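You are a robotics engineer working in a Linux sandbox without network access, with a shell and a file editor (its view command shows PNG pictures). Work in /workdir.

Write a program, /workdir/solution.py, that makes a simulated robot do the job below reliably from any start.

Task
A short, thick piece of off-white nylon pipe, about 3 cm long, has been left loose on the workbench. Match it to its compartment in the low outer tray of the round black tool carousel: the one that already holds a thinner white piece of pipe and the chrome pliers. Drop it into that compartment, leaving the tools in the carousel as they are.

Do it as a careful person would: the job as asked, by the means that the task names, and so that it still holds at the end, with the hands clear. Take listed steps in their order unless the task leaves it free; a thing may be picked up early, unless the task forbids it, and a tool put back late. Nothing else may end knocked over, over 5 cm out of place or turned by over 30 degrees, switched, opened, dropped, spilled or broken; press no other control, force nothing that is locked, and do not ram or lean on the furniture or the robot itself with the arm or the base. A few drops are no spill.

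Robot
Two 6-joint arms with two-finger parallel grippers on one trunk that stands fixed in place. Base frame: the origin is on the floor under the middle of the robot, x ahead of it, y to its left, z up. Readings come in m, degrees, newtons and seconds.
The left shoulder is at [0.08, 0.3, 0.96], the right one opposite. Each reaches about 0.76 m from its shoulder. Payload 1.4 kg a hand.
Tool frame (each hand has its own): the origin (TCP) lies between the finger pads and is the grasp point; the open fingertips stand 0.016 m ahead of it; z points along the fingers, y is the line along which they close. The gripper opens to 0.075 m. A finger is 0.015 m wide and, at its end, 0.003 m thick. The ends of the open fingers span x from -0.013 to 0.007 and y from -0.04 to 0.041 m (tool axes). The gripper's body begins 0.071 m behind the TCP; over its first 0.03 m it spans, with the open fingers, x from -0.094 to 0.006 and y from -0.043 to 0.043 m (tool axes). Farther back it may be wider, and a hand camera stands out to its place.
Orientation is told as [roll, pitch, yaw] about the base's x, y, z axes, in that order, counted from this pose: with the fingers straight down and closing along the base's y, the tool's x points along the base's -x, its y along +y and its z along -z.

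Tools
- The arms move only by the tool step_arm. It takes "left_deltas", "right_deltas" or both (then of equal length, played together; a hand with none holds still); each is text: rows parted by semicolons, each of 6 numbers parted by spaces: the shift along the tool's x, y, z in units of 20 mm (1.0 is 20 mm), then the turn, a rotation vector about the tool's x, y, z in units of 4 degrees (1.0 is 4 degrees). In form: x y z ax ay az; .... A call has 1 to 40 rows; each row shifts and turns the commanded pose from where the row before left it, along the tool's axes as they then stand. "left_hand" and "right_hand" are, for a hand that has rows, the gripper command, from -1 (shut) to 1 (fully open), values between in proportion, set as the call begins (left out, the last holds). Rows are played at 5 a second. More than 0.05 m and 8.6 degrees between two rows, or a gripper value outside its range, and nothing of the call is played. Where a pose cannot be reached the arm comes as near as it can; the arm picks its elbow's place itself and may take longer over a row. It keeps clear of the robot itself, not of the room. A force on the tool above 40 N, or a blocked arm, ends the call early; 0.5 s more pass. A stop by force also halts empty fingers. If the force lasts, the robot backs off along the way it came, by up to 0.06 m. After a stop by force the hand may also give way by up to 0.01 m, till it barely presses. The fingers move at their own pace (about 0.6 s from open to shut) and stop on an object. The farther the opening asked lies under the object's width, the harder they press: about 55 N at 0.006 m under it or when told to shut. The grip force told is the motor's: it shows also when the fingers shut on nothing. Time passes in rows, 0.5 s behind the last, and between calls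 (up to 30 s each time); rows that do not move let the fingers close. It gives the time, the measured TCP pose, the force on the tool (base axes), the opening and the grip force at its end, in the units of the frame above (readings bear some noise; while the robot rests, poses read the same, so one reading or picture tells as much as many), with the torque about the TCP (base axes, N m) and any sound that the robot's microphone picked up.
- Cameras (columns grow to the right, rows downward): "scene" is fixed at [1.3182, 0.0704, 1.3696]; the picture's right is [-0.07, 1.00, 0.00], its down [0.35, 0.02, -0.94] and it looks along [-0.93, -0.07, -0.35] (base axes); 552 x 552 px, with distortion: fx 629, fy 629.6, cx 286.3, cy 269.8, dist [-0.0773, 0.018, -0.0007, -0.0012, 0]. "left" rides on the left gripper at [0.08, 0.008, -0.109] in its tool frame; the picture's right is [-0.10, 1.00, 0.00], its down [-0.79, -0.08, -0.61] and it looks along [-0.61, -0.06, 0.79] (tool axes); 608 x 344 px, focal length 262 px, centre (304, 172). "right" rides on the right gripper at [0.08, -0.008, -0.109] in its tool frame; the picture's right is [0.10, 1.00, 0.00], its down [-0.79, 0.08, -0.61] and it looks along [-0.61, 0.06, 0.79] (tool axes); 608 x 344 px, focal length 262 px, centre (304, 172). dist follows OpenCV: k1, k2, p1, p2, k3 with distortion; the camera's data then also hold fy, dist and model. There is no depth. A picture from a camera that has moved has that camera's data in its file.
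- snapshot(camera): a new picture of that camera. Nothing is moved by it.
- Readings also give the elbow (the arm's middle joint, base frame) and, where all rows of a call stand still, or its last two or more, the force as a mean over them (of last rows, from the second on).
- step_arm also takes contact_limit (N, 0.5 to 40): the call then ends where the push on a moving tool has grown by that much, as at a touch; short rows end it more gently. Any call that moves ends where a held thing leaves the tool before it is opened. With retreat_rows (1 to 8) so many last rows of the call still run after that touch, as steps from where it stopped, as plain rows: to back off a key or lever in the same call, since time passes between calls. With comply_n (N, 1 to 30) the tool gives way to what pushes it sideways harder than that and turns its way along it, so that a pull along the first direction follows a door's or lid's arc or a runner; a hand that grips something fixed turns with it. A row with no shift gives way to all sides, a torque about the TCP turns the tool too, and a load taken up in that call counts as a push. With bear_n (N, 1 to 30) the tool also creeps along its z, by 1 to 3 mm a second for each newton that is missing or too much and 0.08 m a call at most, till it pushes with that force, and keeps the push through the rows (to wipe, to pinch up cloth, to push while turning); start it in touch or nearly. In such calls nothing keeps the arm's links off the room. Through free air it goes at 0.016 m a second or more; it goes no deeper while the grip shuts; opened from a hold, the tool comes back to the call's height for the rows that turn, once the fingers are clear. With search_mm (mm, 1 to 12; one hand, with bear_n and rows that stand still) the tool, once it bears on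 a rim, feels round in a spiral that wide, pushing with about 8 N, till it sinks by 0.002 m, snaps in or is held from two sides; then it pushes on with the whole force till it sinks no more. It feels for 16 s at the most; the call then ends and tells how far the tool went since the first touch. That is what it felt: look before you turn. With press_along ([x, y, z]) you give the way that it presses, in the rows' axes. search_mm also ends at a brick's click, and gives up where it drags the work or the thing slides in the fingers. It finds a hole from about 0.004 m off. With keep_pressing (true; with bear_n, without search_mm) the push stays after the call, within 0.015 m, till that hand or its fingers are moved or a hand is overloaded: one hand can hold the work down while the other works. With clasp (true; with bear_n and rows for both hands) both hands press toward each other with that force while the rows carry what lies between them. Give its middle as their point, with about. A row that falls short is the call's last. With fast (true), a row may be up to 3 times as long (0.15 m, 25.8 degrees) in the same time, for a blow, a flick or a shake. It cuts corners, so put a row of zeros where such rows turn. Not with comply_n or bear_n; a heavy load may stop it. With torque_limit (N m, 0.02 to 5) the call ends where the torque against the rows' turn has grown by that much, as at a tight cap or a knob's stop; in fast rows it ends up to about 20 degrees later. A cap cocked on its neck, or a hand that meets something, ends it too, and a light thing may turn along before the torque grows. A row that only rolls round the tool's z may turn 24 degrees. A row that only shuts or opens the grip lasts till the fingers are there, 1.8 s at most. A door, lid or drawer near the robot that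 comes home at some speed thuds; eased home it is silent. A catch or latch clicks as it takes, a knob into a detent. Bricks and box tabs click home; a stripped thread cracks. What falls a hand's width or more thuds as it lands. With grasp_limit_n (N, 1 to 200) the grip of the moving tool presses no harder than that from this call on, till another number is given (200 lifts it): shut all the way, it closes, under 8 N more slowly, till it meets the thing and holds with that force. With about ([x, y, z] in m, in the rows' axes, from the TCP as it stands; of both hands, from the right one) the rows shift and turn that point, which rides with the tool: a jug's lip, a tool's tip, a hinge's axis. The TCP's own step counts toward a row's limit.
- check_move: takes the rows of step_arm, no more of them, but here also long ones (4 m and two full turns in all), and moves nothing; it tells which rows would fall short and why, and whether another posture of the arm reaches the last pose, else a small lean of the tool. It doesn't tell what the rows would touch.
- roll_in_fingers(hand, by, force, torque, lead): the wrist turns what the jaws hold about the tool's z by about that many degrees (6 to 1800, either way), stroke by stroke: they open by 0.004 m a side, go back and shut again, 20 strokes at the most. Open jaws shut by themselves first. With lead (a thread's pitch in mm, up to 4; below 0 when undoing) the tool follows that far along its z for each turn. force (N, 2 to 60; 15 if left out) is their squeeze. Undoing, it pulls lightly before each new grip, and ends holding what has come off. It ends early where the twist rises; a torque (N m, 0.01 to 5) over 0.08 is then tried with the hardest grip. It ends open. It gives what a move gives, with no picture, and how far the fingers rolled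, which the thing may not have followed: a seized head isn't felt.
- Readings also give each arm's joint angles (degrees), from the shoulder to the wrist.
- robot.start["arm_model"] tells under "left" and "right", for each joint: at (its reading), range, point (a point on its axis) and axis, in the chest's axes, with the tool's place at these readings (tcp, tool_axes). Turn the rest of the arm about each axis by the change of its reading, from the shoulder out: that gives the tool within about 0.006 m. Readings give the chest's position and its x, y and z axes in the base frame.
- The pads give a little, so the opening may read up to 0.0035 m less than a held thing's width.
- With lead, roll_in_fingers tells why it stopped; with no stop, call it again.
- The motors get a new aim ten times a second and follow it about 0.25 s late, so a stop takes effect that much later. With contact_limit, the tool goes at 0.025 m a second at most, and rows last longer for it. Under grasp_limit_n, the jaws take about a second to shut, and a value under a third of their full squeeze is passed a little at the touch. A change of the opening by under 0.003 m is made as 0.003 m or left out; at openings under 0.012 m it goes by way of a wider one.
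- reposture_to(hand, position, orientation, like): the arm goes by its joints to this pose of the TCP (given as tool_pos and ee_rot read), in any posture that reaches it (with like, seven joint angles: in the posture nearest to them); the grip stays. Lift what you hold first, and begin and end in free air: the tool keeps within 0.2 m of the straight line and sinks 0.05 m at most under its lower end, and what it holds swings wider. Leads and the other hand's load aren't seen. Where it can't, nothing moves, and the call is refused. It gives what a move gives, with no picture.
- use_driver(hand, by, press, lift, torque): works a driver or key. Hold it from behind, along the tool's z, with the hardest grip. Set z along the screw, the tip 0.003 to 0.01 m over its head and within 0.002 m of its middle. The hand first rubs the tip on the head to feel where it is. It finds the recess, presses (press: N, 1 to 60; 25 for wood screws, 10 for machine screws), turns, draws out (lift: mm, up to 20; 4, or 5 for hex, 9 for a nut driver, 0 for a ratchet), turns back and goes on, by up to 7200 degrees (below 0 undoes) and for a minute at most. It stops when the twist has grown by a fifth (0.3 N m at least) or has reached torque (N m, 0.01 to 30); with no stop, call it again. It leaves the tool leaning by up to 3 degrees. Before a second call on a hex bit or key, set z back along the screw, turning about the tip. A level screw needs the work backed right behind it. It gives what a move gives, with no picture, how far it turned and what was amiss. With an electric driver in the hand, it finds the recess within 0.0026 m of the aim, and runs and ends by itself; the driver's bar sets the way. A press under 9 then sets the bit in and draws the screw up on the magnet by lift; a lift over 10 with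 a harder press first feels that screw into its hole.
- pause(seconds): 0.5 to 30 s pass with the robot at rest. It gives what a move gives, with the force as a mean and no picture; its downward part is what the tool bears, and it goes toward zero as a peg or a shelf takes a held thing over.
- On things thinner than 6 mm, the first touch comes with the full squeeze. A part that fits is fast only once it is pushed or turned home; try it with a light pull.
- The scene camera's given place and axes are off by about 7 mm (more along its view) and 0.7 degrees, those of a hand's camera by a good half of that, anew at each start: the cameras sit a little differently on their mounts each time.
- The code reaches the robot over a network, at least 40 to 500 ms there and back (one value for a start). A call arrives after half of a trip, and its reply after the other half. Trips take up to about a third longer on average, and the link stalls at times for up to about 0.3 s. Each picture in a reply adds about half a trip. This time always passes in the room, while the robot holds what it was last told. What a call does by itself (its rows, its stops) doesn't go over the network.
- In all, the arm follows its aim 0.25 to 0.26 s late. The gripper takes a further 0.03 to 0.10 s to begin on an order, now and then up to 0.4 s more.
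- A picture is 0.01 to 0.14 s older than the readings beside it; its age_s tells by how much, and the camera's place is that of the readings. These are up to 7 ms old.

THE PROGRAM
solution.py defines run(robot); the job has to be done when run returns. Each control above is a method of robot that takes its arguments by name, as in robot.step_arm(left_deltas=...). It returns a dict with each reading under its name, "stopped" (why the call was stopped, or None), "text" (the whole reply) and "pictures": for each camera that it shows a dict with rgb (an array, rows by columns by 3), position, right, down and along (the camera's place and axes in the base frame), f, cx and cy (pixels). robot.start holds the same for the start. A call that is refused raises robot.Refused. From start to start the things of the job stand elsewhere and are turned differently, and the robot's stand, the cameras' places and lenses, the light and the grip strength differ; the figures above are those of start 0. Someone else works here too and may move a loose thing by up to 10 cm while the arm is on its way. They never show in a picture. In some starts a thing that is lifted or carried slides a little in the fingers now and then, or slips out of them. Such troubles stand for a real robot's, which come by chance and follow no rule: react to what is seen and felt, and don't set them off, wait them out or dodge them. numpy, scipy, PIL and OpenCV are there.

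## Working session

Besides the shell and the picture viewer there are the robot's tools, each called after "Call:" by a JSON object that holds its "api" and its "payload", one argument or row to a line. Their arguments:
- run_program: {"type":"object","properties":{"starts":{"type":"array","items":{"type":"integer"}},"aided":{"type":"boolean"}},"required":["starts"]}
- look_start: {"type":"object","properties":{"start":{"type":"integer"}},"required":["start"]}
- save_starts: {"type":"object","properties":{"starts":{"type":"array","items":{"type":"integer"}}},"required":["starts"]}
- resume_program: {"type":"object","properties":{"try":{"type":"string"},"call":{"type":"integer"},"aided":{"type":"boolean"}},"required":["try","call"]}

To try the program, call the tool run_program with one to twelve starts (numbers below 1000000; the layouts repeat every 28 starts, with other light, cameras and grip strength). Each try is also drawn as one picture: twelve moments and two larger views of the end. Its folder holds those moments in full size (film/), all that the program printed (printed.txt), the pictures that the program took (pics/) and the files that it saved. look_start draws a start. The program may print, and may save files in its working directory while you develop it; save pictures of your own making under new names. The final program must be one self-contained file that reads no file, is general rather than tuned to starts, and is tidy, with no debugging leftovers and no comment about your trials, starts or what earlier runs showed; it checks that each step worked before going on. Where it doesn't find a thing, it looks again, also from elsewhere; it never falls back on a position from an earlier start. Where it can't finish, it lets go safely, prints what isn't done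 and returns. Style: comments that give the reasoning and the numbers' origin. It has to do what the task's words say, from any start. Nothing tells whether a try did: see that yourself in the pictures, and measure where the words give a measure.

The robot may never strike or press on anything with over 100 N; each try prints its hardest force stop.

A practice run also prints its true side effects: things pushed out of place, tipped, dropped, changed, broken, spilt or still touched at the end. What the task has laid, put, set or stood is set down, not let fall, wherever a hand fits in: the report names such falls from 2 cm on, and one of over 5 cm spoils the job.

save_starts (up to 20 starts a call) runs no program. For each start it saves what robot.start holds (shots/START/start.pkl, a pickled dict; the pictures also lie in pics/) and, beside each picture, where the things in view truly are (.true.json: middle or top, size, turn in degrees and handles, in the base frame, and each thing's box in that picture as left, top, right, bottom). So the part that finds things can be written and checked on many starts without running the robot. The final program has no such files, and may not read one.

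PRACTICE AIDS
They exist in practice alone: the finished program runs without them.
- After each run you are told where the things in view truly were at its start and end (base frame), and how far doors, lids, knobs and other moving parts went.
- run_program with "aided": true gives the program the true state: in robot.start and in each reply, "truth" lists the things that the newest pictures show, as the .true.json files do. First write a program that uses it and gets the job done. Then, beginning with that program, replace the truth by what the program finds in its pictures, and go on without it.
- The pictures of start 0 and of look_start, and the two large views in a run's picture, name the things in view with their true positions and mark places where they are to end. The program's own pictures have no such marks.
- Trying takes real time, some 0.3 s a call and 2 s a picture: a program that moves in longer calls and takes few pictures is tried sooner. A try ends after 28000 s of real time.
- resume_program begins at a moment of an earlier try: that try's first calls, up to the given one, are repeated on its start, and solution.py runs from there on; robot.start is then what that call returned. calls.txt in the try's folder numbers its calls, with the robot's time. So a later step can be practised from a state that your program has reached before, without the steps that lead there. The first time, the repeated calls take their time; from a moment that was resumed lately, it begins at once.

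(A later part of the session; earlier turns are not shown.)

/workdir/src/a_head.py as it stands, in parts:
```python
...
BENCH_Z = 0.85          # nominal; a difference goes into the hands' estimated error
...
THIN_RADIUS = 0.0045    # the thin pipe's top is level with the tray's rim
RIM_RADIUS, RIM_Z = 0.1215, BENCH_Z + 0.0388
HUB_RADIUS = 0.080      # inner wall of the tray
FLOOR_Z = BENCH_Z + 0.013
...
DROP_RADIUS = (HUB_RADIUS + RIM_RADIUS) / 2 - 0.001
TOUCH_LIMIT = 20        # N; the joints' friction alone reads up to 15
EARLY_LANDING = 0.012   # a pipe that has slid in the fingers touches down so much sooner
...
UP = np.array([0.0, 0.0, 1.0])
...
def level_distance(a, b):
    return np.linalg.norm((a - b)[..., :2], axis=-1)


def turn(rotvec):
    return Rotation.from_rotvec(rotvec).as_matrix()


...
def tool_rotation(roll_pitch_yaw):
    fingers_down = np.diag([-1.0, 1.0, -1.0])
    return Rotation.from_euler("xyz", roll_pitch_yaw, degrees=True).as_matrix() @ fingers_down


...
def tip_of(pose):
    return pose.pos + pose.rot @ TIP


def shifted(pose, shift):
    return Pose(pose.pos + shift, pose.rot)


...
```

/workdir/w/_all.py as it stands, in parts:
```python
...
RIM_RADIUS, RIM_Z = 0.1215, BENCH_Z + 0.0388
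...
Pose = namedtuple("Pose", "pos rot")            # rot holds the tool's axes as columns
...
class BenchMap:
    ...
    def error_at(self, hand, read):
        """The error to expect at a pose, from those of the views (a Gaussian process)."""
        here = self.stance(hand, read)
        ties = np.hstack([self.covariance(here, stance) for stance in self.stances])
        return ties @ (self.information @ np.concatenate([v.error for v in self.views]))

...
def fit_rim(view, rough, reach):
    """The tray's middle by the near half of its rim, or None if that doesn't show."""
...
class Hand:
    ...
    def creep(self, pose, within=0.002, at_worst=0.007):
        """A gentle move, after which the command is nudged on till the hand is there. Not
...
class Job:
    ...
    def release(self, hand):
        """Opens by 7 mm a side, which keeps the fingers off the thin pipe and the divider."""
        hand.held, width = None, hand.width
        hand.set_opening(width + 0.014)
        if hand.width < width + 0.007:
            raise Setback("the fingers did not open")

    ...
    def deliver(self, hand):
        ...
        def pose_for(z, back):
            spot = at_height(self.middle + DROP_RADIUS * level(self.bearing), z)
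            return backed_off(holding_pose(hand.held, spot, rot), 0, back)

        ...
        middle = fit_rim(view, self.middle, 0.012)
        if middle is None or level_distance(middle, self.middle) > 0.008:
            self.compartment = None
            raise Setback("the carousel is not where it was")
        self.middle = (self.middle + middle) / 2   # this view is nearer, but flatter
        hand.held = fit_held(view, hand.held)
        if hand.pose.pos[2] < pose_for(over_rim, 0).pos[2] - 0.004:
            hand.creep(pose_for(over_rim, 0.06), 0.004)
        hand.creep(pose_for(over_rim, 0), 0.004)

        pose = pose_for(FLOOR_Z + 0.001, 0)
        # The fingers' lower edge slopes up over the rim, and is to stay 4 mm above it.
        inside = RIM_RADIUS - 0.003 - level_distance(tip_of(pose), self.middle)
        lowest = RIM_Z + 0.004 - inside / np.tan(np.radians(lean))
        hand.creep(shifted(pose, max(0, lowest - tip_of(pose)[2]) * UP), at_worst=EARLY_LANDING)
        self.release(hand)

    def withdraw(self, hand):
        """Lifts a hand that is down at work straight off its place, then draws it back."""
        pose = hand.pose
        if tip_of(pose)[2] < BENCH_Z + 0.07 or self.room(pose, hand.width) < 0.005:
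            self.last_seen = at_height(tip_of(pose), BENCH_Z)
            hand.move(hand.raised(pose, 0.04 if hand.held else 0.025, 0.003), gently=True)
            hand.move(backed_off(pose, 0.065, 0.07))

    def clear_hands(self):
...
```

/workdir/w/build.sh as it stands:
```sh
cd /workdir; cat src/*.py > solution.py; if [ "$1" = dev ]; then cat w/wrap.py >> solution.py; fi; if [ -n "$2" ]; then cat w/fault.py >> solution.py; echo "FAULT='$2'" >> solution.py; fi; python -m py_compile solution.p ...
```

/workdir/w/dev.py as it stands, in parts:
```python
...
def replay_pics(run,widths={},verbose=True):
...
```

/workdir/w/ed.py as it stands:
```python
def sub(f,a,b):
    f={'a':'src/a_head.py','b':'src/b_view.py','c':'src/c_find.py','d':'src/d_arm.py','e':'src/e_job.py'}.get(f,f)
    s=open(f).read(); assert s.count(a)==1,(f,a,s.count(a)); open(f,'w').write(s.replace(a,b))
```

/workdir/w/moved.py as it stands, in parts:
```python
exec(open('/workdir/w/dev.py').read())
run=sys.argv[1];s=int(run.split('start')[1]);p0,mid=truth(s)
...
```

```bash
cd /workdir && cat src/c_find.py; cat w/wrap.py; cat w/sum.py
```

```text
# ---------------------------------------------------------------- finding the pipe

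def shown_mean(values, axis=-1, least=1):
    """Mean of the values that are not NaN; fewer than `least` are filled up with zeros."""
    return np.nansum(values, axis) / np.maximum(np.isfinite(values).sum(axis), least)


def pipe_scores(view, centres, axes, by_carousel):
    """How well, up to 1, the picture fits the pipe at each of these poses: by its outline,
    its colour, its whiteness where it faces up, and its dark bore."""
    sight = view.pos - centres
    pixel = np.linalg.norm(sight, axis=1)[:, None, None] / view.focal
    sight = unit(sight)
    facing = np.sum(axes * sight, 1, keepdims=True)
    axes, facing = axes * np.where(facing < 0, -1, 1), np.abs(facing)
    across = unit(np.cross(axes, sight))
    front, endways = np.cross(across, axes), unit(axes - facing * sight)
    centres, axes, across, front, endways, facing = (
        v[:, None] for v in (centres, axes, across, front, endways, facing))
    end = axes * PIPE_LENGTH / 2

    # Five points on each of the outline's four parts: two straight sides, two round ends.
    arc = np.radians([30, 60, 90, 120, 150])[:, None]
    along = np.linspace(-0.8, 0.8, 5)[:, None]
    outline, outward = [], []
    for sign in (1, -1):
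        outline += [sign * PIPE_RADIUS * across + along * end,
                    sign * (end + PIPE_RADIUS * (np.cos(arc) * across - np.sin(arc) * front))]
        outward += [np.repeat(sign * across, len(along), 1),
                    sign * unit(facing * np.cos(arc) * across + np.sin(arc) * endways)]
    outline = centres + np.concatenate(outline, 1)
    step = np.concatenate(outward, 1) * np.maximum(1.3 * pixel, 0.0012)
    inside, outside, beyond = outline - step, outline + step, outline + 2.5 * step

    # Nylon is 0.1 to 0.4 less warm than wood, and lighter than the black carousel.
    cooler = view.sample(view.warmth, outside) - view.sample(view.warmth, inside)
    on_wood = view.sample(view.wood, beyond)
    goes_on = (1 - on_wood) * view.sample(view.nylon, beyond)   # part of a larger grey thing
    edge = np.tanh(cooler / 0.1) * on_wood - 0.7 * goes_on
    if by_carousel:
        lighter = view.sample(view.light, inside) - view.sample(view.light, outside)
        contrast = np.tanh(np.maximum(lighter / 0.4, cooler / 0.1))
        edge = np.maximum(edge, contrast * view.sample(view.dark, beyond))
    parts = edge.reshape(-1, 4, 5)
    # A standing pipe is known by its top; a lying one has to show all four parts.
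    standing = np.abs(axes[..., 2]) > 0.7
    weakest = np.where(np.isfinite(parts).sum(2) > 1, shown_mean(parts), standing).min(1)
    edge = shown_mean(edge, least=0.6 * edge.shape[1])
    edge = 0.6 * edge + 0.4 * np.minimum(weakest, edge)   # a mere streak has no ends

    ring = np.radians(np.arange(0, 360, 60))[:, None]
    face = centres + end + 0.68 * PIPE_RADIUS * (np.cos(ring) * across + np.sin(ring) * front)
    back = centres + 0.9 * PIPE_RADIUS * unit(UP + front) + np.cos(ring) * 0.7 * end
    upper = np.where(standing[..., None], face, back)
    whiteness = view.light - view.warmth
    white = (shown_mean(view.sample(whiteness, upper), least=3)
             - shown_mean(view.sample(whiteness, beyond)))
    bore = shown_mean(view.sample(view.light, face) - view.sample(view.light, centres + end))
    colour = shown_mean(view.sample(view.nylon, (inside + centres) / 2))
    return colour * (0.65 * edge + 0.2 * np.tanh(white / 0.4) + 0.15 * np.tanh(bore / 0.25))


def best_pipe(view, centres, axes, by_carousel):
    """The best of all pairings of these centres and axes."""
    centres, axes = np.repeat(centres, len(axes), 0), np.tile(axes, (len(centres), 1))
    scores = pipe_scores(view, centres, axes, by_carousel)
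    best = scores.argmax()
    return Pipe(centres[best], axes[best], scores[best])


def is_standing(pipe):
    return abs(pipe.axis[2]) > 0.7


def is_same(pipe, other):
    """Within 1 cm and about 20 degrees."""
    return level_distance(pipe.centre, other.centre) < 0.01 and abs(pipe.axis @ other.axis) > 0.94


def refit_pipe(view, pipe):
    """The pipe within a few millimetres of where it was seen before."""
    axes = [UP] if is_standing(pipe) else level(heading_of(pipe.axis) + 4.0 * np.arange(-2, 3))
    return best_pipe(view, level_grid(pipe.centre, 0.007, 0.0005), axes, True)


def fit_pipe(view, pixel, by_carousel):
    """The pipe, standing or lying on the bench, whose upper side shows at `pixel`."""
    standing = Pipe(view.cast([pixel], BENCH_Z + PIPE_LENGTH)[0] - UP * PIPE_LENGTH / 2, UP, 0)
    lying = Pipe(view.cast([pixel], BENCH_Z + 1.7 * PIPE_RADIUS)[0] - 0.7 * PIPE_RADIUS * UP,
                 level(0.0), 0)
    for reach, step, turns in ((0.018, 0.003, 15.0 * np.arange(12)),
                               (0.004, 0.001, 4.0 * np.arange(-3, 4))):
        standing = best_pipe(view, level_grid(standing.centre, 1.5 * reach, step / 2), [UP],
                             by_carousel)
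        lying = best_pipe(view, level_grid(lying.centre, reach, step),
                          level(heading_of(lying.axis) + turns), by_carousel)
    return max(standing, lying, key=lambda pipe: pipe.score)


def find_pipes(view, middle):
    """What looks like the pipe on the bench round the carousel at `middle`, best first.
    The model is fitted at the whitest small spots that have wood beside them."""
    whiteness = cv2.GaussianBlur(0.5 * view.light - view.warmth, (0, 0), 1.5)
    spots = cv2.morphologyEx(whiteness, cv2.MORPH_TOPHAT, np.ones((41, 41)))
    spots *= view.unhidden * (1 - view.dark)
    rows, cols = np.nonzero((spots == cv2.dilate(spots, np.ones((11, 11)))) & (spots > 0.15))
    pixels = np.column_stack([cols, rows])
    places = view.cast(pixels, BENCH_Z + 0.8 * PIPE_LENGTH)

    sight = view.pos - places
    line = places[:, None] + unit(sight)[:, None] * np.linspace(0, 0.5, 50)[:, None]
    radius, z = level_distance(line, middle), line[..., 2]
    behind_carousel = ((radius < RIM_RADIUS) & (z < RIM_Z + 0.005)
                       | (radius < HUB_RADIUS + 0.02) & (z < RIM_Z + 0.12)).any(1)
    sharp = np.linalg.norm(sight, axis=1) / view.focal < PIPE_RADIUS / 3.5   # 7 px across
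    beside = unit(np.cross(sight, UP))[:, None] * np.array([-0.035, -0.025, 0.025, 0.035])[:, None]
    around = places[:, None] + np.concatenate([beside, beside / 2 - 0.04 * UP], 1)
    rank = spots[rows, cols].clip(0, 0.6) * (0.2 + shown_mean(view.sample(view.wood, around)))
    rank *= sharp & ~behind_carousel
    pipes = [fit_pipe(view, pixels[k], level_distance(places[k], middle) < 2 * RIM_RADIUS)
             for k in np.argsort(-rank)[:25] if rank[k] > 0.1]
    return sorted((pipe for pipe in pipes if level_distance(pipe.centre, middle) > RIM_RADIUS),
                  key=lambda pipe: -pipe.score)


def fit_held(view, held):
    """The held pipe after any slide in the fingers, from where its lower end shows
    against the black carousel."""
    centre, axis = view.tool.pos + view.tool.rot @ held.centre, view.tool.rot @ held.axis
    front = unit((view.pos - centre) * [1, 1, 0])
    edge = centre - half_height(axis) * UP + abs(axis[2]) * PIPE_RADIUS * front
    slides = np.arange(-0.014, 0.008, 0.0005)
    edges = (edge + slides[:, None] * UP)[:, None]
    band = np.array([aside * np.cross(front, UP) + up * UP
                     for aside in (-0.003, 0, 0.003) for up in (0.0005, 0.0015, 0.0025, 0.0035)])
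    step = shown_mean(view.sample(view.light, edges + band) - view.sample(view.light, edges - band))
    if step.max() < 0.4:
        raise Setback("the pipe does not show in the fingers")
    return Pipe(held.centre + slides[step.argmax()] * view.tool.rot[2], held.axis, step.max())


# ---------------------------------------------------------------- finding the compartment

def find_carousel(views):
    """Rough middle of the tray at the rim's height, or None: a disc that is black from
    every side, with a black tower on it, in a ring through which wood is seen."""
    cell = 0.005
    places = level_grid(np.array([0.65, 0.0, RIM_Z]), 0.5, cell)
    side = round(len(places) ** 0.5)

    def solid(points):
        wood, dark = (np.nan_to_num([v.sample(getattr(v, kind), points) for v in views]).max(0)
                      for kind in ("wood", "dark"))
        return np.where(wood > 0.5, -1, dark).reshape(side, side).astype(np.float32)

    def mean_within(image, inner, outer):
        radius = np.hypot(*np.mgrid[-32:33, -32:33]) * cell
        ring = ((radius >= inner) & (radius < outer)).astype(np.float32)
        return cv2.filter2D(image, -1, ring / ring.sum(), borderType=cv2.BORDER_CONSTANT)

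    at_rim = solid(places)
    score = (mean_within(at_rim, HUB_RADIUS, RIM_RADIUS)
             - mean_within(at_rim, RIM_RADIUS + 0.005, RIM_RADIUS + 0.035)
             + mean_within(solid(places + 0.06 * UP), 0, 0.05)).ravel()
    return places[score.argmax()] if score.max() > 1.4 else None   # 3 is the most there is


def ridge(view, points, aside):
    """How much lighter the points are than both their neighbours at +-`aside`, up to 1.
    The upper edges of the tray's walls catch the light and show as such thin lines."""
    middle, one, other = (view.sample(view.light, points + k * aside) for k in (0, 1, -1))
    return np.tanh((middle - np.maximum(one, other)).clip(0) / 0.3)


def fit_rim(view, rough, reach):
    """The tray's middle by the near half of its rim, or None if that doesn't show."""
    outward = level(heading_of(view.pos - rough) + np.linspace(-75, 75, 61))
    sight = rough + RIM_RADIUS * outward - view.pos
    aside = (unit(np.cross(sight, np.cross(UP, outward)))
             * np.linalg.norm(sight, axis=1, keepdims=True) * 2.5 / view.focal)
    middle = rough
    for span, step in ((reach, 0.001), (0.001, 0.00025)):
        middles = level_grid(middle, span, step)
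        score = shown_mean(ridge(view, middles[:, None] + RIM_RADIUS * outward, aside), least=30)
        middle = middles[score.argmax()]
    return middle if score.max() > 0.3 else None


def light_disc(view, centres, radius):
    """How much lighter level discs are than what shows beside and behind them. In front
    of a pipe's top its own side or the rim may show, so that part is left out."""
    sight = unit(view.pos - centres)[..., None, :]
    across = unit(np.cross(UP, sight))
    arc = np.radians([-20, 20, 55, 90, 125, 160, 200])[:, None]
    halo = 1.6 * radius * (np.cos(arc) * across + np.sin(arc) * np.cross(sight, across))
    ring = 0.6 * radius * level(np.arange(0.0, 360, 45))
    inner, outer = (np.sort(view.sample(view.light, centres[..., None, :] + points))
                    for points in (ring, halo))
    return inner[..., :5].mean(-1) - outer[..., -3:].mean(-1)


def find_compartment(looks):
    """The sector that holds both the thin pipe and the pliers, or None. `looks` are pairs
    of a view and the tray's middle as fitted in it."""
    bearings = np.arange(0, 360, 0.5)
    outward, sideways = level(bearings)[:, None], level(bearings + 90)[:, None]

    def streak(points, half_width):
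        seen = [ridge(view, middle + points, half_width * sideways) for view, middle in looks]
        return shown_mean(np.array(seen), (0, 2), least=points.shape[1])

    # The thin pipe's top is a light disc that is at one and the same place in all views.
    places = outward * np.arange(HUB_RADIUS + 0.004, RIM_RADIUS - 0.004, 0.001)[:, None]
    discs = [light_disc(view, middle + places, THIN_RADIUS) for view, middle in looks]
    thin = shown_mean(np.array(discs), 0, least=2).max(1)

    # The pliers stand on their handles and lean on the tower: a long streak that is
    # lighter than the black beside it. The outer handle passes the rim's level near the
    # rim, and 7 cm higher it is about 2 cm farther in.
    rise = np.linspace(0.005, 0.07, 14)[:, None]
    pliers = np.max([streak(outward * (foot - slant * rise) + UP * rise, 0.009)
                     for foot in (0.1, 0.104, 0.108, 0.112) for slant in (0.2, 0.3, 0.4)], 0)
    pliers *= abs(wrap(bearings - bearings[thin.argmax()])) < SECTOR - 10
    if thin.max() < 0.5 or pliers.max() < 0.4:
        return None
    things = bearings[[thin.argmax(), pliers.argmax()]]

    # The dividers repeat every sector; a tool's slot between the two things is none.
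    spokes = outward * np.linspace(HUB_RADIUS + 0.005, RIM_RADIUS - 0.005, 12)[:, None]
    count = 360 // SECTOR
    dividers = np.tile((streak(spokes, 0.003) ** 2).reshape(count, -1).sum(0), count)
    dividers *= ((things - bearings[:, None]) % 360 < SECTOR).all(1)
    return Compartment(bearings[dividers.argmax()], *things) if dividers.max() > 0.05 else None


def shows_in_tray(view, middle, compartment):
    """Whether the thick pipe stands or lies in the compartment: apart from the pliers and
    the thin pipe there is a light patch of nylon's colour, too wide for the thin pipe."""
    bearings = compartment.first + np.arange(3, SECTOR - 2, 0.5)
    for taken in (compartment.pliers, compartment.thin):
        bearings = bearings[abs(wrap(bearings - taken)) > 7]   # two pipes' radii make 7 degrees
    radii = np.arange(HUB_RADIUS + 0.004, RIM_RADIUS - 0.006, 0.001)
    spots = at_height(middle, FLOOR_Z) + (level(bearings)[:, None] * radii[:, None]).reshape(-1, 3)
    spots = np.vstack([spots + top * UP for top in (PIPE_LENGTH, 2 * PIPE_RADIUS)])
    sight = unit(view.pos - spots)[:, None]
    across = unit(np.cross(UP, sight))
    arc = np.radians(np.arange(0, 360, 30))[:, None]
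    oval = PIPE_RADIUS * (0.8 * np.cos(arc) * across + 0.45 * np.sin(arc) * np.cross(sight, across))
    return (view.sample(view.nylon * (1 - view.dark), spots[:, None] + oval) > 0.7).all(1).any()




# ---- development wrapper
import pickle as _pk, traceback as _tb, time as _time
_run = run
class _Spy:
    def __init__(s, robot):
        s.r=robot; s.start=robot.start; s.Refused=robot.Refused; s.log=[('start',{},robot.start,'')]; s.f=open('log.txt','w'); s.job=None
    def __getattr__(s,name):
        def call(**k):
            where='/'.join(f.name for f in _tb.extract_stack()[:-1] if f.name not in('run','do','<module>','play','<listcomp>','go_alone','move','look','match_compartment','sight_pipe') and f.filename==_tb.extract_stack()[-1].filename)
            r=getattr(s.r,name)(**k); s.log.append((name,k,r,where))
            n=len(s.log)-1
            if name=='step_arm':
                h='left' if 'left_deltas' in k else 'right'
                s.pending=(n,h,r,where,k[h+'_deltas'].count(';')+1)
            else:
                t=[t for t in (r.get('truth') or []) if isinstance(t,dict) and t.get('name')=='thick nylon spacer']
                print(n,name,k,where,t[0].get('centre') if t else '',file=s.f,flush=True)
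            return r
        return call
def _r(v,k=1): return np.round(np.array(v)*1000,k).tolist()
def run(robot):
    spy=_Spy(robot); G=globals(); T0=_time.process_time()
    def say(*a): print('     ',*a,file=spy.f,flush=True)
    play0=Hand.play
    def play(self,*a,**k):
        try: return play0(self,*a,**k)
        finally:
            n,h,r,where,rows=spy.pending
            print(n,'%.1f'%r['time_s'],h[0],where,rows,'tip',_r(tip_of(self.pose)),'miss',_r(tip_of(self.pose)-tip_of(self.goal)),'F',r[h+'_contact_force'],'w',r[h+'_width'],r['stopped'] or '',[l for l in r['text'].split('\n') if not l.startswith(('left','right','time_s','chest'))] or '',file=spy.f,flush=True)
    Hand.play=play
    move0=Hand.move
    def move(self,*a,**k):
        self.goal=a[-1]; return move0(self,*a,**k)
    Hand.move=move
    def spy_fn(name,fmt):
        f0=G[name]
        def f(*a,**k):
            r=f0(*a,**k); say(name,fmt(r) if r is not None else None); return r
        G[name]=f
    P=lambda p:(_r(p.centre),np.round(p.axis,2).tolist(),round(float(p.score),2))
    spy_fn('find_pipes',lambda r:[P(p) for p in r[:3] if p.score>.55]); spy_fn('refit_pipe',P)
    spy_fn('find_carousel',_r); spy_fn('fit_rim',_r); spy_fn('find_compartment',lambda c:[float(v) for v in c])
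    for n_ in ('fit_held','pipe_in_tray'):
        if n_ in G: spy_fn(n_,P)
    spy_fn('shows_in_tray',bool)
    add0=BenchMap.add
    def add(self,v):
        r=add0(self,v); n=len(self.views)-1
        spy.log[-1][2].setdefault('errs',{})[v.camera]=(v.error.copy(),v.mount.pos.copy() if v.mount else None)
        say('view',v.camera,'err',np.degrees(v.error[:3]).round(2).tolist(),_r(v.error[3:]),'links',[len(p[0]) for (a,b),p in self.links.items() if a==n],'tips',len(v.mount.sightings) if v.mount else '')
        return r
    BenchMap.add=add
    try: _run(spy)
    except Exception: print(_tb.format_exc()[-900:]); say(_tb.format_exc())
    say('cpu',_time.process_time()-T0)
    _pk.dump(spy.log,open('log.pkl','wb'))
import sys,glob,re
for d in sorted(glob.glob(f'/workdir/runs/{sys.argv[1]}_*')):
    try: L=open(d+'/log.txt').read().split('\n')
    except: continue
    g=lambda k:[l for l in L if k in l]
    sc=lambda k:[l.rsplit(',',1)[1].strip(' )') for l in g(k+' (')]
    tr=[];
    for l in g('snapshot'):
        m=re.search(r'\[[-\d., ]+\]$',l)
        if m and (not tr or tr[-1]!=m[0]): tr.append(m[0])
    rel=[re.search(r'miss (\[.*?\])',l)[1] for l in g('set_opening')]
    print(d.split('/')[-1],'views',len(g('view ')),'nolink',len(g('links []'))-1,[l.split('ment')[1] for l in g('find_compartment')],'refit',sc('refit_pipe'),'held',[l.split('(')[1].split(']')[0] for l in g('fit_held (')],sc('fit_held'),'tray',[l.split()[-1] for l in g('shows_in_tray')],'miss',*rel,'|',*tr)
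```

```bash
cd /workdir && cat > w/t2800.py <<'EOF'
exec(open('w/dev.py').read())
mid=np.array([.75,-.05,RIM_Z])
for B,v in replay_pics('028_start2800',{24:.05,44:.05,52:.0147,37:.029,66:.075}):
    if v.camera!='scene':
        m=fit_rim(v,mid,.025)
        print('    rim',None if m is None else (m*1000).round(1),'mount',((v.mount.pos-v.mount.given_pos)*1000).round(1),len(v.mount.sightings), 'tip',(tip_of(v.tool)*1000).round(1))
for h in ('left','right'):
    m=[v.mount for v in B.views if v.camera==h][0]
    print(h,((np.array(m.sightings)-m.given_pos)*1000).round(1))
read=Pose(np.array([0.6653,-0.12,0.8983]),tool_rotation([4,-55.4,36.4]))
e=B.error_at('right',read);p=Pose(read.pos+e[3:],read.rot@turn(e[:3]));print(tip_of(p)*1000,Rotation.from_matrix(p.rot@np.diag([-1,1,-1])).as_euler('xyz',degrees=True))
EOF
python w/t2800.py
```

```text
000_scene [0. 0. 0. 0. 0. 0.] innov [0. 0. 0. 0. 0. 0.] []
000_left [-2.4 -1.5  2.6 -0.9  0.7 -1. ] innov [-2.4 -1.5  2.6 -0.9  0.7 -1. ] [17]
    rim None mount [0. 0. 0.] 0 tip [389.8 303.8 868.8]
000_right [-0.7  0.9 -4.1 -1.4 -5.  -1.1] innov [-0.7  0.9 -4.1 -1.4 -5.  -1.1] [6]
    rim None mount [0. 0. 0.] 0 tip [ 389.5 -304.   867.5]
002_left [-2.4 -1.8  2.8 -0.8  2.2  2.9] innov [-0.1 -0.1  0.1 -1.5 -0.5  4.2] [38, 33]
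    rim [748.8 -49.8 888.8] mount [-3.   0.6  4.6] 1 tip [431.  290.2 923.6]
005_right [-0.5  1.6 -3.7 -3.  -3.3  1.5] innov [ 0.   0.7  0.  -1.5  0.8  2.8] [32, 25, 11]
    rim None mount [-0.9 -3.2  2.3] 1 tip [ 429.5 -290.8  921.4]
009_left [-2.7 -1.   2.8 -1.4  0.5  3.6] innov [ 0.2  0.1 -0.  -1.6  0.2 -0. ] [34, 40, 24, 10, 10]
    rim [751.  -51.5 888.8] mount [-3.   0.6  4.7] 2 tip [ 398.1  240.4 1031.6]
010_right [-0.6  1.5 -3.6 -1.9 -4.1 -0.1] innov [ 0.3  0.1 -0.  -0.1 -0.1  0.3] [40, 30, 34, 18, 12]
    rim [749.  -51.5 888.8] mount [-0.7 -3.3  2.1] 2 tip [ 399.8 -241.1 1030.6]
011_scene [-0.3  0.   0.4  4.   3.3 -0.7] innov [-0.   0.   0.   0.1  0.1  0.2] [39, 35, 40, 38, 39]
015_right [-0.6  1.7 -3.5 -0.5 -5.7 -2.7] innov [ 0.1  0.4 -0.1  0.1 -1.5 -1.3] [11, 11, 7, 9, 15]
    rim [749.  -51.5 888.8] mount [-0.7 -3.3  2.1] 2 tip [ 596.9 -151.4  977.9]
017_right [-0.   2.  -4.5 -0.8 -6.3 -4. ] innov [-0.1 -0.  -0.5  0.2  0.7 -0.8] [16]
    rim [749.2 -52.  888.8] mount [-0.7 -3.3  2.1] 2 tip [576.3 -74.2 981.1]
022_left [-2.4 -1.4  2.7 -3.7 -3.   3.9] innov [ 0.1  0.3  0.1 -3.4 -1.4 -1.9] [17, 17, 10, 13]
    rim [749.8 -51.5 888.8] mount [-3.   0.6  4.7] 2 tip [575.5 110.3 928.2]
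024_left [-2.2 -1.4  2.9 -4.6 -4.7  3.7] innov [ 0.1 -0.   0.1 -1.  -1.4 -0.1] [10, 6, 6, 6]
    rim [749.5 -52.  888.8] mount [-3.   0.6  4.7] 2 tip [606.   99.2 896.7]
037_left [-2.8 -1.3  2.7 -3.1 -3.2  2.2] innov [-0.4  0.1  0.  -0.2  1.8 -0.9] [35, 32, 30, 34, 27]
    rim [749.8 -52.3 888.8] mount [-3.   0.6  4.7] 2 tip [486.  -27.2 938.5]
042_right [-0.2  1.9 -4.3  0.7 -5.9 -4.8] innov [ 0.1 -0.   0.  -0.7 -0.7 -0.3] [32, 32, 26, 24, 18]
    rim [750.  -50.  888.8] mount [-0.7 -3.3  2.1] 2 tip [504.2 -64.  929.8]
044_right [-0.2  1.9 -4.3  0.5 -5.7 -4.9] innov [ 0.   0.  -0.  -0.4  0.2 -0.1] [31, 29, 28, 26, 18]
    rim [752.5 -51.3 888.8] mount [-0.7 -3.3  2.1] 2 tip [529.1 -50.5 894.8]
052_right [-0.7  1.5 -3.2  0.9 -4.5 -4.4] innov [-0.1 -0.1  0.1 -0.2 -0.1 -0.7] [17, 17, 12, 10, 12]
    rim [749.8 -49.2 888.8] mount [-0.7 -3.3  2.1] 2 tip [ 628.9 -161.5  910.2]
066_right [-0.8  1.5 -3.4  0.  -4.2 -2.8] innov [ 0.  -0.   0.  -0.7  0.3  0.3] [15, 24, 24, 20, 24]
    rim [749.8 -51.  888.8] mount [-0.7 -3.3  2.1] 2 tip [ 612.1 -160.1  979. ]
left [[-3.   0.6  4.6]
 [-3.   0.6  4.8]]
right [[-0.9 -3.2  2.3]
 [-0.5 -3.4  2. ]]
[ 672.854 -118.766  878.543] [ -0.08  -53.921  42.213]
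```

```bash
cd /workdir && cat > solution.py <<'EOF'
def run(robot):
    s = robot.start
    print(s["right_tool_pos"], s["right_ee_rot"], s["right_contact_force"], s["right_joint angles"])
EOF
```

```text
(no output)
```

Call:
{"api": "resume_program", "payload": {
  "try": "028_start2800",
  "call": 42
}}

```text
start 2800: the program ran to its end; ended at 108 s after 0 calls; force stops 0; side effects: nylon spacer is still touched; picture: runs/031_start2800/film.png
truly, at the start (base frame, m): thick nylon spacer middle [0.608, 0.103, 0.863], turned 41.0 degrees; carousel front pocket top [0.668, -0.107, 0.863], turned -145.0 degrees; thin nylon spacer middle [0.643, -0.084, 0.875], turned -90.0 degrees; chrome flat-nose pliers middle [0.663, -0.056, 0.939], turned -87.0 degrees; tray power lead middle [0.762, 0.305, 0.921], turned to 0.0 degrees (shut 0.0, open -25.0); steel probe middle [0.685, -0.074, 0.947], turned 117.0 degrees; flat-nose pliers handle middle [0.671, -0.056, 0.937], turned to -0.0 degrees (shut 0.0, open 28.0); flat precision screwdriver middle [0.747, -0.126, 0.96], turned 115.0 degrees; notched glue spreader middle [0.717, 0.066, 0.899], turned -163.0 degrees; round file middle [0.702, -0.055, 0.993], turned 115.0 degrees; wedge gauge middle [0.669, -0.003, 0.882], turned -65.0 degrees; rudder servo wheel middle [0.808, 0.343, 0.954], turned to 0.0 degrees (shut 0.0, open 45.0); steel parts dish middle [0.75, -0.53, 0.871], turned -90.0 degrees; tool carousel middle [0.75, -0.05, 0.894], turned to 0.0 degrees (shut 0.0, open 360.0); flux brush middle [0.728, 0.034, 0.969], turned 115.0 degrees; small steel hex key middle [0.809, 0.167, 0.866], turned -54.0 degrees
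truly, at the end (base frame, m): thick nylon spacer middle [0.676, -0.117, 0.884], turned 37.0 degrees; carousel front pocket top [0.668, -0.107, 0.863], turned -145.0 degrees; flat-nose pliers handle middle [0.671, -0.056, 0.937], turned to -0.0 degrees (shut 0.0, open 28.0); chrome flat-nose pliers middle [0.663, -0.056, 0.939], turned -87.0 degrees; flat precision screwdriver middle [0.747, -0.126, 0.96], turned 115.0 degrees; tool carousel middle [0.75, -0.05, 0.894], turned to 0.0 degrees (shut 0.0, open 360.0); round file middle [0.702, -0.055, 0.993], turned 115.0 degrees; wedge gauge middle [0.669, -0.003, 0.882], turned -65.0 degrees; cross precision screwdriver middle [0.805, -0.103, 0.96], turned 116.0 degrees; detail brush middle [0.732, -0.004, 0.997], turned 115.0 degrees; wooden dowel middle [0.735, 0.025, 0.962], turned 114.0 degrees; flat precision screwdriver middle [0.827, -0.042, 0.96], turned 115.0 degrees; flux brush middle [0.728, 0.034, 0.969], turned 115.0 degrees; nylon bolt middle [0.794, 0.004, 0.936], turned 112.0 degrees; steel scriber middle [0.763, 0.033, 0.961], turned 114.0 degrees; notched glue spreader middle [0.717, 0.066, 0.899], turned -163.0 degrees
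truly, parts that move: tray power lead turns from 0 (shut) to -25 (open) degrees: 0 at the start, 0 to 0 on the way, 0 at the end; flat-nose pliers handle turns from 0 (shut) to 28 (open) degrees: -0 at the start, -0 to -0 on the way, -0 at the end; rudder servo wheel turns from 0 (shut) to 45 (open) degrees: 0 at the start, 0 to 0 on the way, 0 at the end; tool carousel turns from 0 (shut) to 360 (open) degrees: 0 at the start, 0 to 0 on the way, 0 at the end; plane servo wheel turns from 0 (shut) to 45 (open) degrees: -0 at the start, -0 to -0 on the way, -0 at the end
[0.6669, -0.12, 0.9025] [3.8, -55.7, 36.6] [-0.1, -0.1, 1.9] [11.3, 51.7, 0.0, 62.4, 14.0, 65.7, -15.3]
```

Call:
{"api": "resume_program", "payload": {
  "try": "028_start2800",
  "call": 44
}}

```text
start 2800: the program ran to its end; ended at 112 s after 0 calls; force stops 0; side effects: nylon spacer is still touched; carousel is still touched; picture: runs/032_start2800/film.png
truly, at the start (base frame, m): thick nylon spacer middle [0.608, 0.103, 0.863], turned 41.0 degrees; carousel front pocket top [0.668, -0.107, 0.863], turned -145.0 degrees; thin nylon spacer middle [0.643, -0.084, 0.875], turned -90.0 degrees; chrome flat-nose pliers middle [0.663, -0.056, 0.939], turned -87.0 degrees; tray power lead middle [0.762, 0.305, 0.921], turned to 0.0 degrees (shut 0.0, open -25.0); steel probe middle [0.685, -0.074, 0.947], turned 117.0 degrees; flat-nose pliers handle middle [0.671, -0.056, 0.937], turned to -0.0 degrees (shut 0.0, open 28.0); flat precision screwdriver middle [0.747, -0.126, 0.96], turned 115.0 degrees; notched glue spreader middle [0.717, 0.066, 0.899], turned -163.0 degrees; round file middle [0.702, -0.055, 0.993], turned 115.0 degrees; wedge gauge middle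 [0.669, -0.003, 0.882], turned -65.0 degrees; rudder servo wheel middle [0.808, 0.343, 0.954], turned to 0.0 degrees (shut 0.0, open 45.0); steel parts dish middle [0.75, -0.53, 0.871], turned -90.0 degrees; tool carousel middle [0.75, -0.05, 0.894], turned to 0.0 degrees (shut 0.0, open 360.0); flux brush middle [0.728, 0.034, 0.969], turned 115.0 degrees; small steel hex key middle [0.809, 0.167, 0.866], turned -54.0 degrees
truly, at the end (base frame, m): thick nylon spacer middle [0.675, -0.117, 0.88], turned 37.0 degrees; carousel front pocket top [0.668, -0.107, 0.863], turned -145.0 degrees; steel probe middle [0.686, -0.074, 0.947], turned 117.0 degrees; flat-nose pliers handle middle [0.671, -0.056, 0.937], turned to -0.0 degrees (shut 0.0, open 28.0); chrome flat-nose pliers middle [0.663, -0.056, 0.939], turned -87.0 degrees; flat precision screwdriver middle [0.747, -0.126, 0.96], turned 115.0 degrees; tool carousel middle [0.75, -0.05, 0.894], turned to -0.0 degrees (shut 0.0, open 360.0); round file middle [0.702, -0.055, 0.993], turned 115.0 degrees; wedge gauge middle [0.669, -0.003, 0.882], turned -65.0 degrees; cross precision screwdriver middle [0.805, -0.103, 0.96], turned 116.0 degrees; detail brush middle [0.732, -0.004, 0.997], turned 113.0 degrees; wooden dowel middle [0.735, 0.025, 0.962], turned 114.0 degrees; flat precision screwdriver middle [0.827, -0.042, 0.96], turned 115.0 degrees; flux brush middle [0.728, 0.034, 0.969], turned 115.0 degrees; nylon bolt middle [0.794, 0.004, 0.936], turned 111.0 degrees; steel scriber middle [0.762, 0.033, 0.961], turned 114.0 degrees
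truly, parts that move: tray power lead turns from 0 (shut) to -25 (open) degrees: 0 at the start, 0 to 0 on the way, 0 at the end; flat-nose pliers handle turns from 0 (shut) to 28 (open) degrees: -0 at the start, -0 to -0 on the way, -0 at the end; rudder servo wheel turns from 0 (shut) to 45 (open) degrees: 0 at the start, 0 to 0 on the way, 0 at the end; tool carousel turns from 0 (shut) to 360 (open) degrees: 0 at the start, 0 to 0 on the way, -0 at the end
[0.6653, -0.1202, 0.8981] [4.0, -55.4, 36.4] [-3.0, -0.6, 0.8] [11.3, 51.8, 0.0, 63.2, 13.4, 65.7, -15.3]
```

Call:
{"api": "resume_program", "payload": {
  "try": "028_start2800",
  "call": 45
}}

```text
start 2800: the program ran to its end; ended at 113 s after 0 calls; force stops 0; side effects: nylon spacer is still touched; carousel is still touched; picture: runs/033_start2800/film.png
truly, at the start (base frame, m): thick nylon spacer middle [0.608, 0.103, 0.863], turned 41.0 degrees; carousel front pocket top [0.668, -0.107, 0.863], turned -145.0 degrees; thin nylon spacer middle [0.643, -0.084, 0.875], turned -90.0 degrees; chrome flat-nose pliers middle [0.663, -0.056, 0.939], turned -87.0 degrees; tray power lead middle [0.762, 0.305, 0.921], turned to 0.0 degrees (shut 0.0, open -25.0); steel probe middle [0.685, -0.074, 0.947], turned 117.0 degrees; flat-nose pliers handle middle [0.671, -0.056, 0.937], turned to -0.0 degrees (shut 0.0, open 28.0); flat precision screwdriver middle [0.747, -0.126, 0.96], turned 115.0 degrees; notched glue spreader middle [0.717, 0.066, 0.899], turned -163.0 degrees; round file middle [0.702, -0.055, 0.993], turned 115.0 degrees; wedge gauge middle [0.669, -0.003, 0.882], turned -65.0 degrees; rudder servo wheel middle [0.808, 0.343, 0.954], turned to 0.0 degrees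 (shut 0.0, open 45.0); steel parts dish middle [0.75, -0.53, 0.871], turned -90.0 degrees; tool carousel middle [0.75, -0.05, 0.894], turned to 0.0 degrees (shut 0.0, open 360.0); flux brush middle [0.728, 0.034, 0.969], turned 115.0 degrees; small steel hex key middle [0.809, 0.167, 0.866], turned -54.0 degrees
truly, at the end (base frame, m): thick nylon spacer middle [0.675, -0.117, 0.88], turned 37.0 degrees; carousel front pocket top [0.668, -0.107, 0.863], turned -145.0 degrees; steel probe middle [0.686, -0.074, 0.947], turned 117.0 degrees; flat-nose pliers handle middle [0.671, -0.056, 0.937], turned to -0.0 degrees (shut 0.0, open 28.0); chrome flat-nose pliers middle [0.663, -0.056, 0.939], turned -87.0 degrees; flat precision screwdriver middle [0.747, -0.126, 0.96], turned 115.0 degrees; tool carousel middle [0.75, -0.05, 0.894], turned to -0.0 degrees (shut 0.0, open 360.0); round file middle [0.702, -0.055, 0.993], turned 115.0 degrees; wedge gauge middle [0.669, -0.003, 0.882], turned -65.0 degrees; cross precision screwdriver middle [0.805, -0.103, 0.96], turned 116.0 degrees; detail brush middle [0.732, -0.003, 0.997], turned 113.0 degrees; wooden dowel middle [0.735, 0.025, 0.962], turned 113.0 degrees; flat precision screwdriver middle [0.827, -0.042, 0.96], turned 115.0 degrees; flux brush middle [0.728, 0.034, 0.969], turned 115.0 degrees; nylon bolt middle [0.794, 0.004, 0.936], turned 111.0 degrees; steel scriber middle [0.762, 0.033, 0.961], turned 114.0 degrees
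truly, parts that move: tray power lead turns from 0 (shut) to -25 (open) degrees: 0 at the start, 0 to 0 on the way, 0 at the end; flat-nose pliers handle turns from 0 (shut) to 28 (open) degrees: -0 at the start, -0 to -0 on the way, -0 at the end; rudder servo wheel turns from 0 (shut) to 45 (open) degrees: 0 at the start, 0 to 0 on the way, 0 at the end; tool carousel turns from 0 (shut) to 360 (open) degrees: 0 at the start, 0 to 0 on the way, -0 at the end
[0.6653, -0.1201, 0.8983] [4.0, -55.4, 36.4] [-0.1, 0.0, 0.8] [11.3, 51.7, 0.0, 63.2, 13.5, 65.7, -15.3]
```

```bash
cd /workdir && cat > w/e.py <<'EOF'
exec(open('w/ed.py').read())
sub('e','''        hand.creep(pose_for(over_rim, 0), 0.004)

        pose = pose_for(FLOOR_Z + 0.001, 0)
        # The fingers' lower edge slopes up over the rim, and is to stay 4 mm above it.
        inside = RIM_RADIUS - 0.003 - level_distance(tip_of(pose), self.middle)
        lowest = RIM_Z + 0.004 - inside / np.tan(np.radians(lean))
        hand.creep(shifted(pose, max(0, lowest - tip_of(pose)[2]) * UP), at_worst=EARLY_LANDING)
        self.release(hand)
''','''        hand.creep(pose_for(over_rim, 0), 0.004)
        self.lower_into_tray(hand, pose_for(FLOOR_Z + 0.001, 0), lean)
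        self.release(hand)

    def lower_into_tray(self, hand, pose, lean):
        """Goes as near to `pose` as the rim allows. The fingers' lower edge slopes up over
        it and has to stay clear, or their opening would turn the carousel."""
        def gap(pose):
            inside = RIM_RADIUS - RIM_WALL - level_distance(tip_of(pose), self.middle)
            return tip_of(pose)[2] + inside / np.tan(np.radians(lean)) - RIM_Z

        for _ in range(2):
            hand.creep(shifted(pose, max(0, RIM_GAP - gap(pose)) * UP), at_worst=EARLY_LANDING)
            pose = hand.pose
            if gap(pose) > RIM_GAP / 2:
                break
''')
sub('a','''RIM_RADIUS, RIM_Z = 0.1215, BENCH_Z + 0.0388
''','''RIM_RADIUS, RIM_WALL, RIM_Z = 0.1215, 0.003, BENCH_Z + 0.0388
''')
sub('a','''TOUCH_LIMIT = 20 ''','''RIM_GAP = 0.005         # the hand comes to rest within about 3 mm of its aim
TOUCH_LIMIT = 20 ''')
EOF
python w/e.py && sh w/build.sh dev && grep -n "RIM_GAP\|RIM_WALL" solution.py
```

```text
1323 solution.py
23:RIM_RADIUS, RIM_WALL, RIM_Z = 0.1215, 0.003, BENCH_Z + 0.0388
53:RIM_GAP = 0.005         # the hand comes to rest within about 3 mm of its aim
1196:            inside = RIM_RADIUS - RIM_WALL - level_distance(tip_of(pose), self.middle)
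1200:            hand.creep(shifted(pose, max(0, RIM_GAP - gap(pose)) * UP), at_worst=EARLY_LANDING)
1202:            if gap(pose) > RIM_GAP / 2:
```

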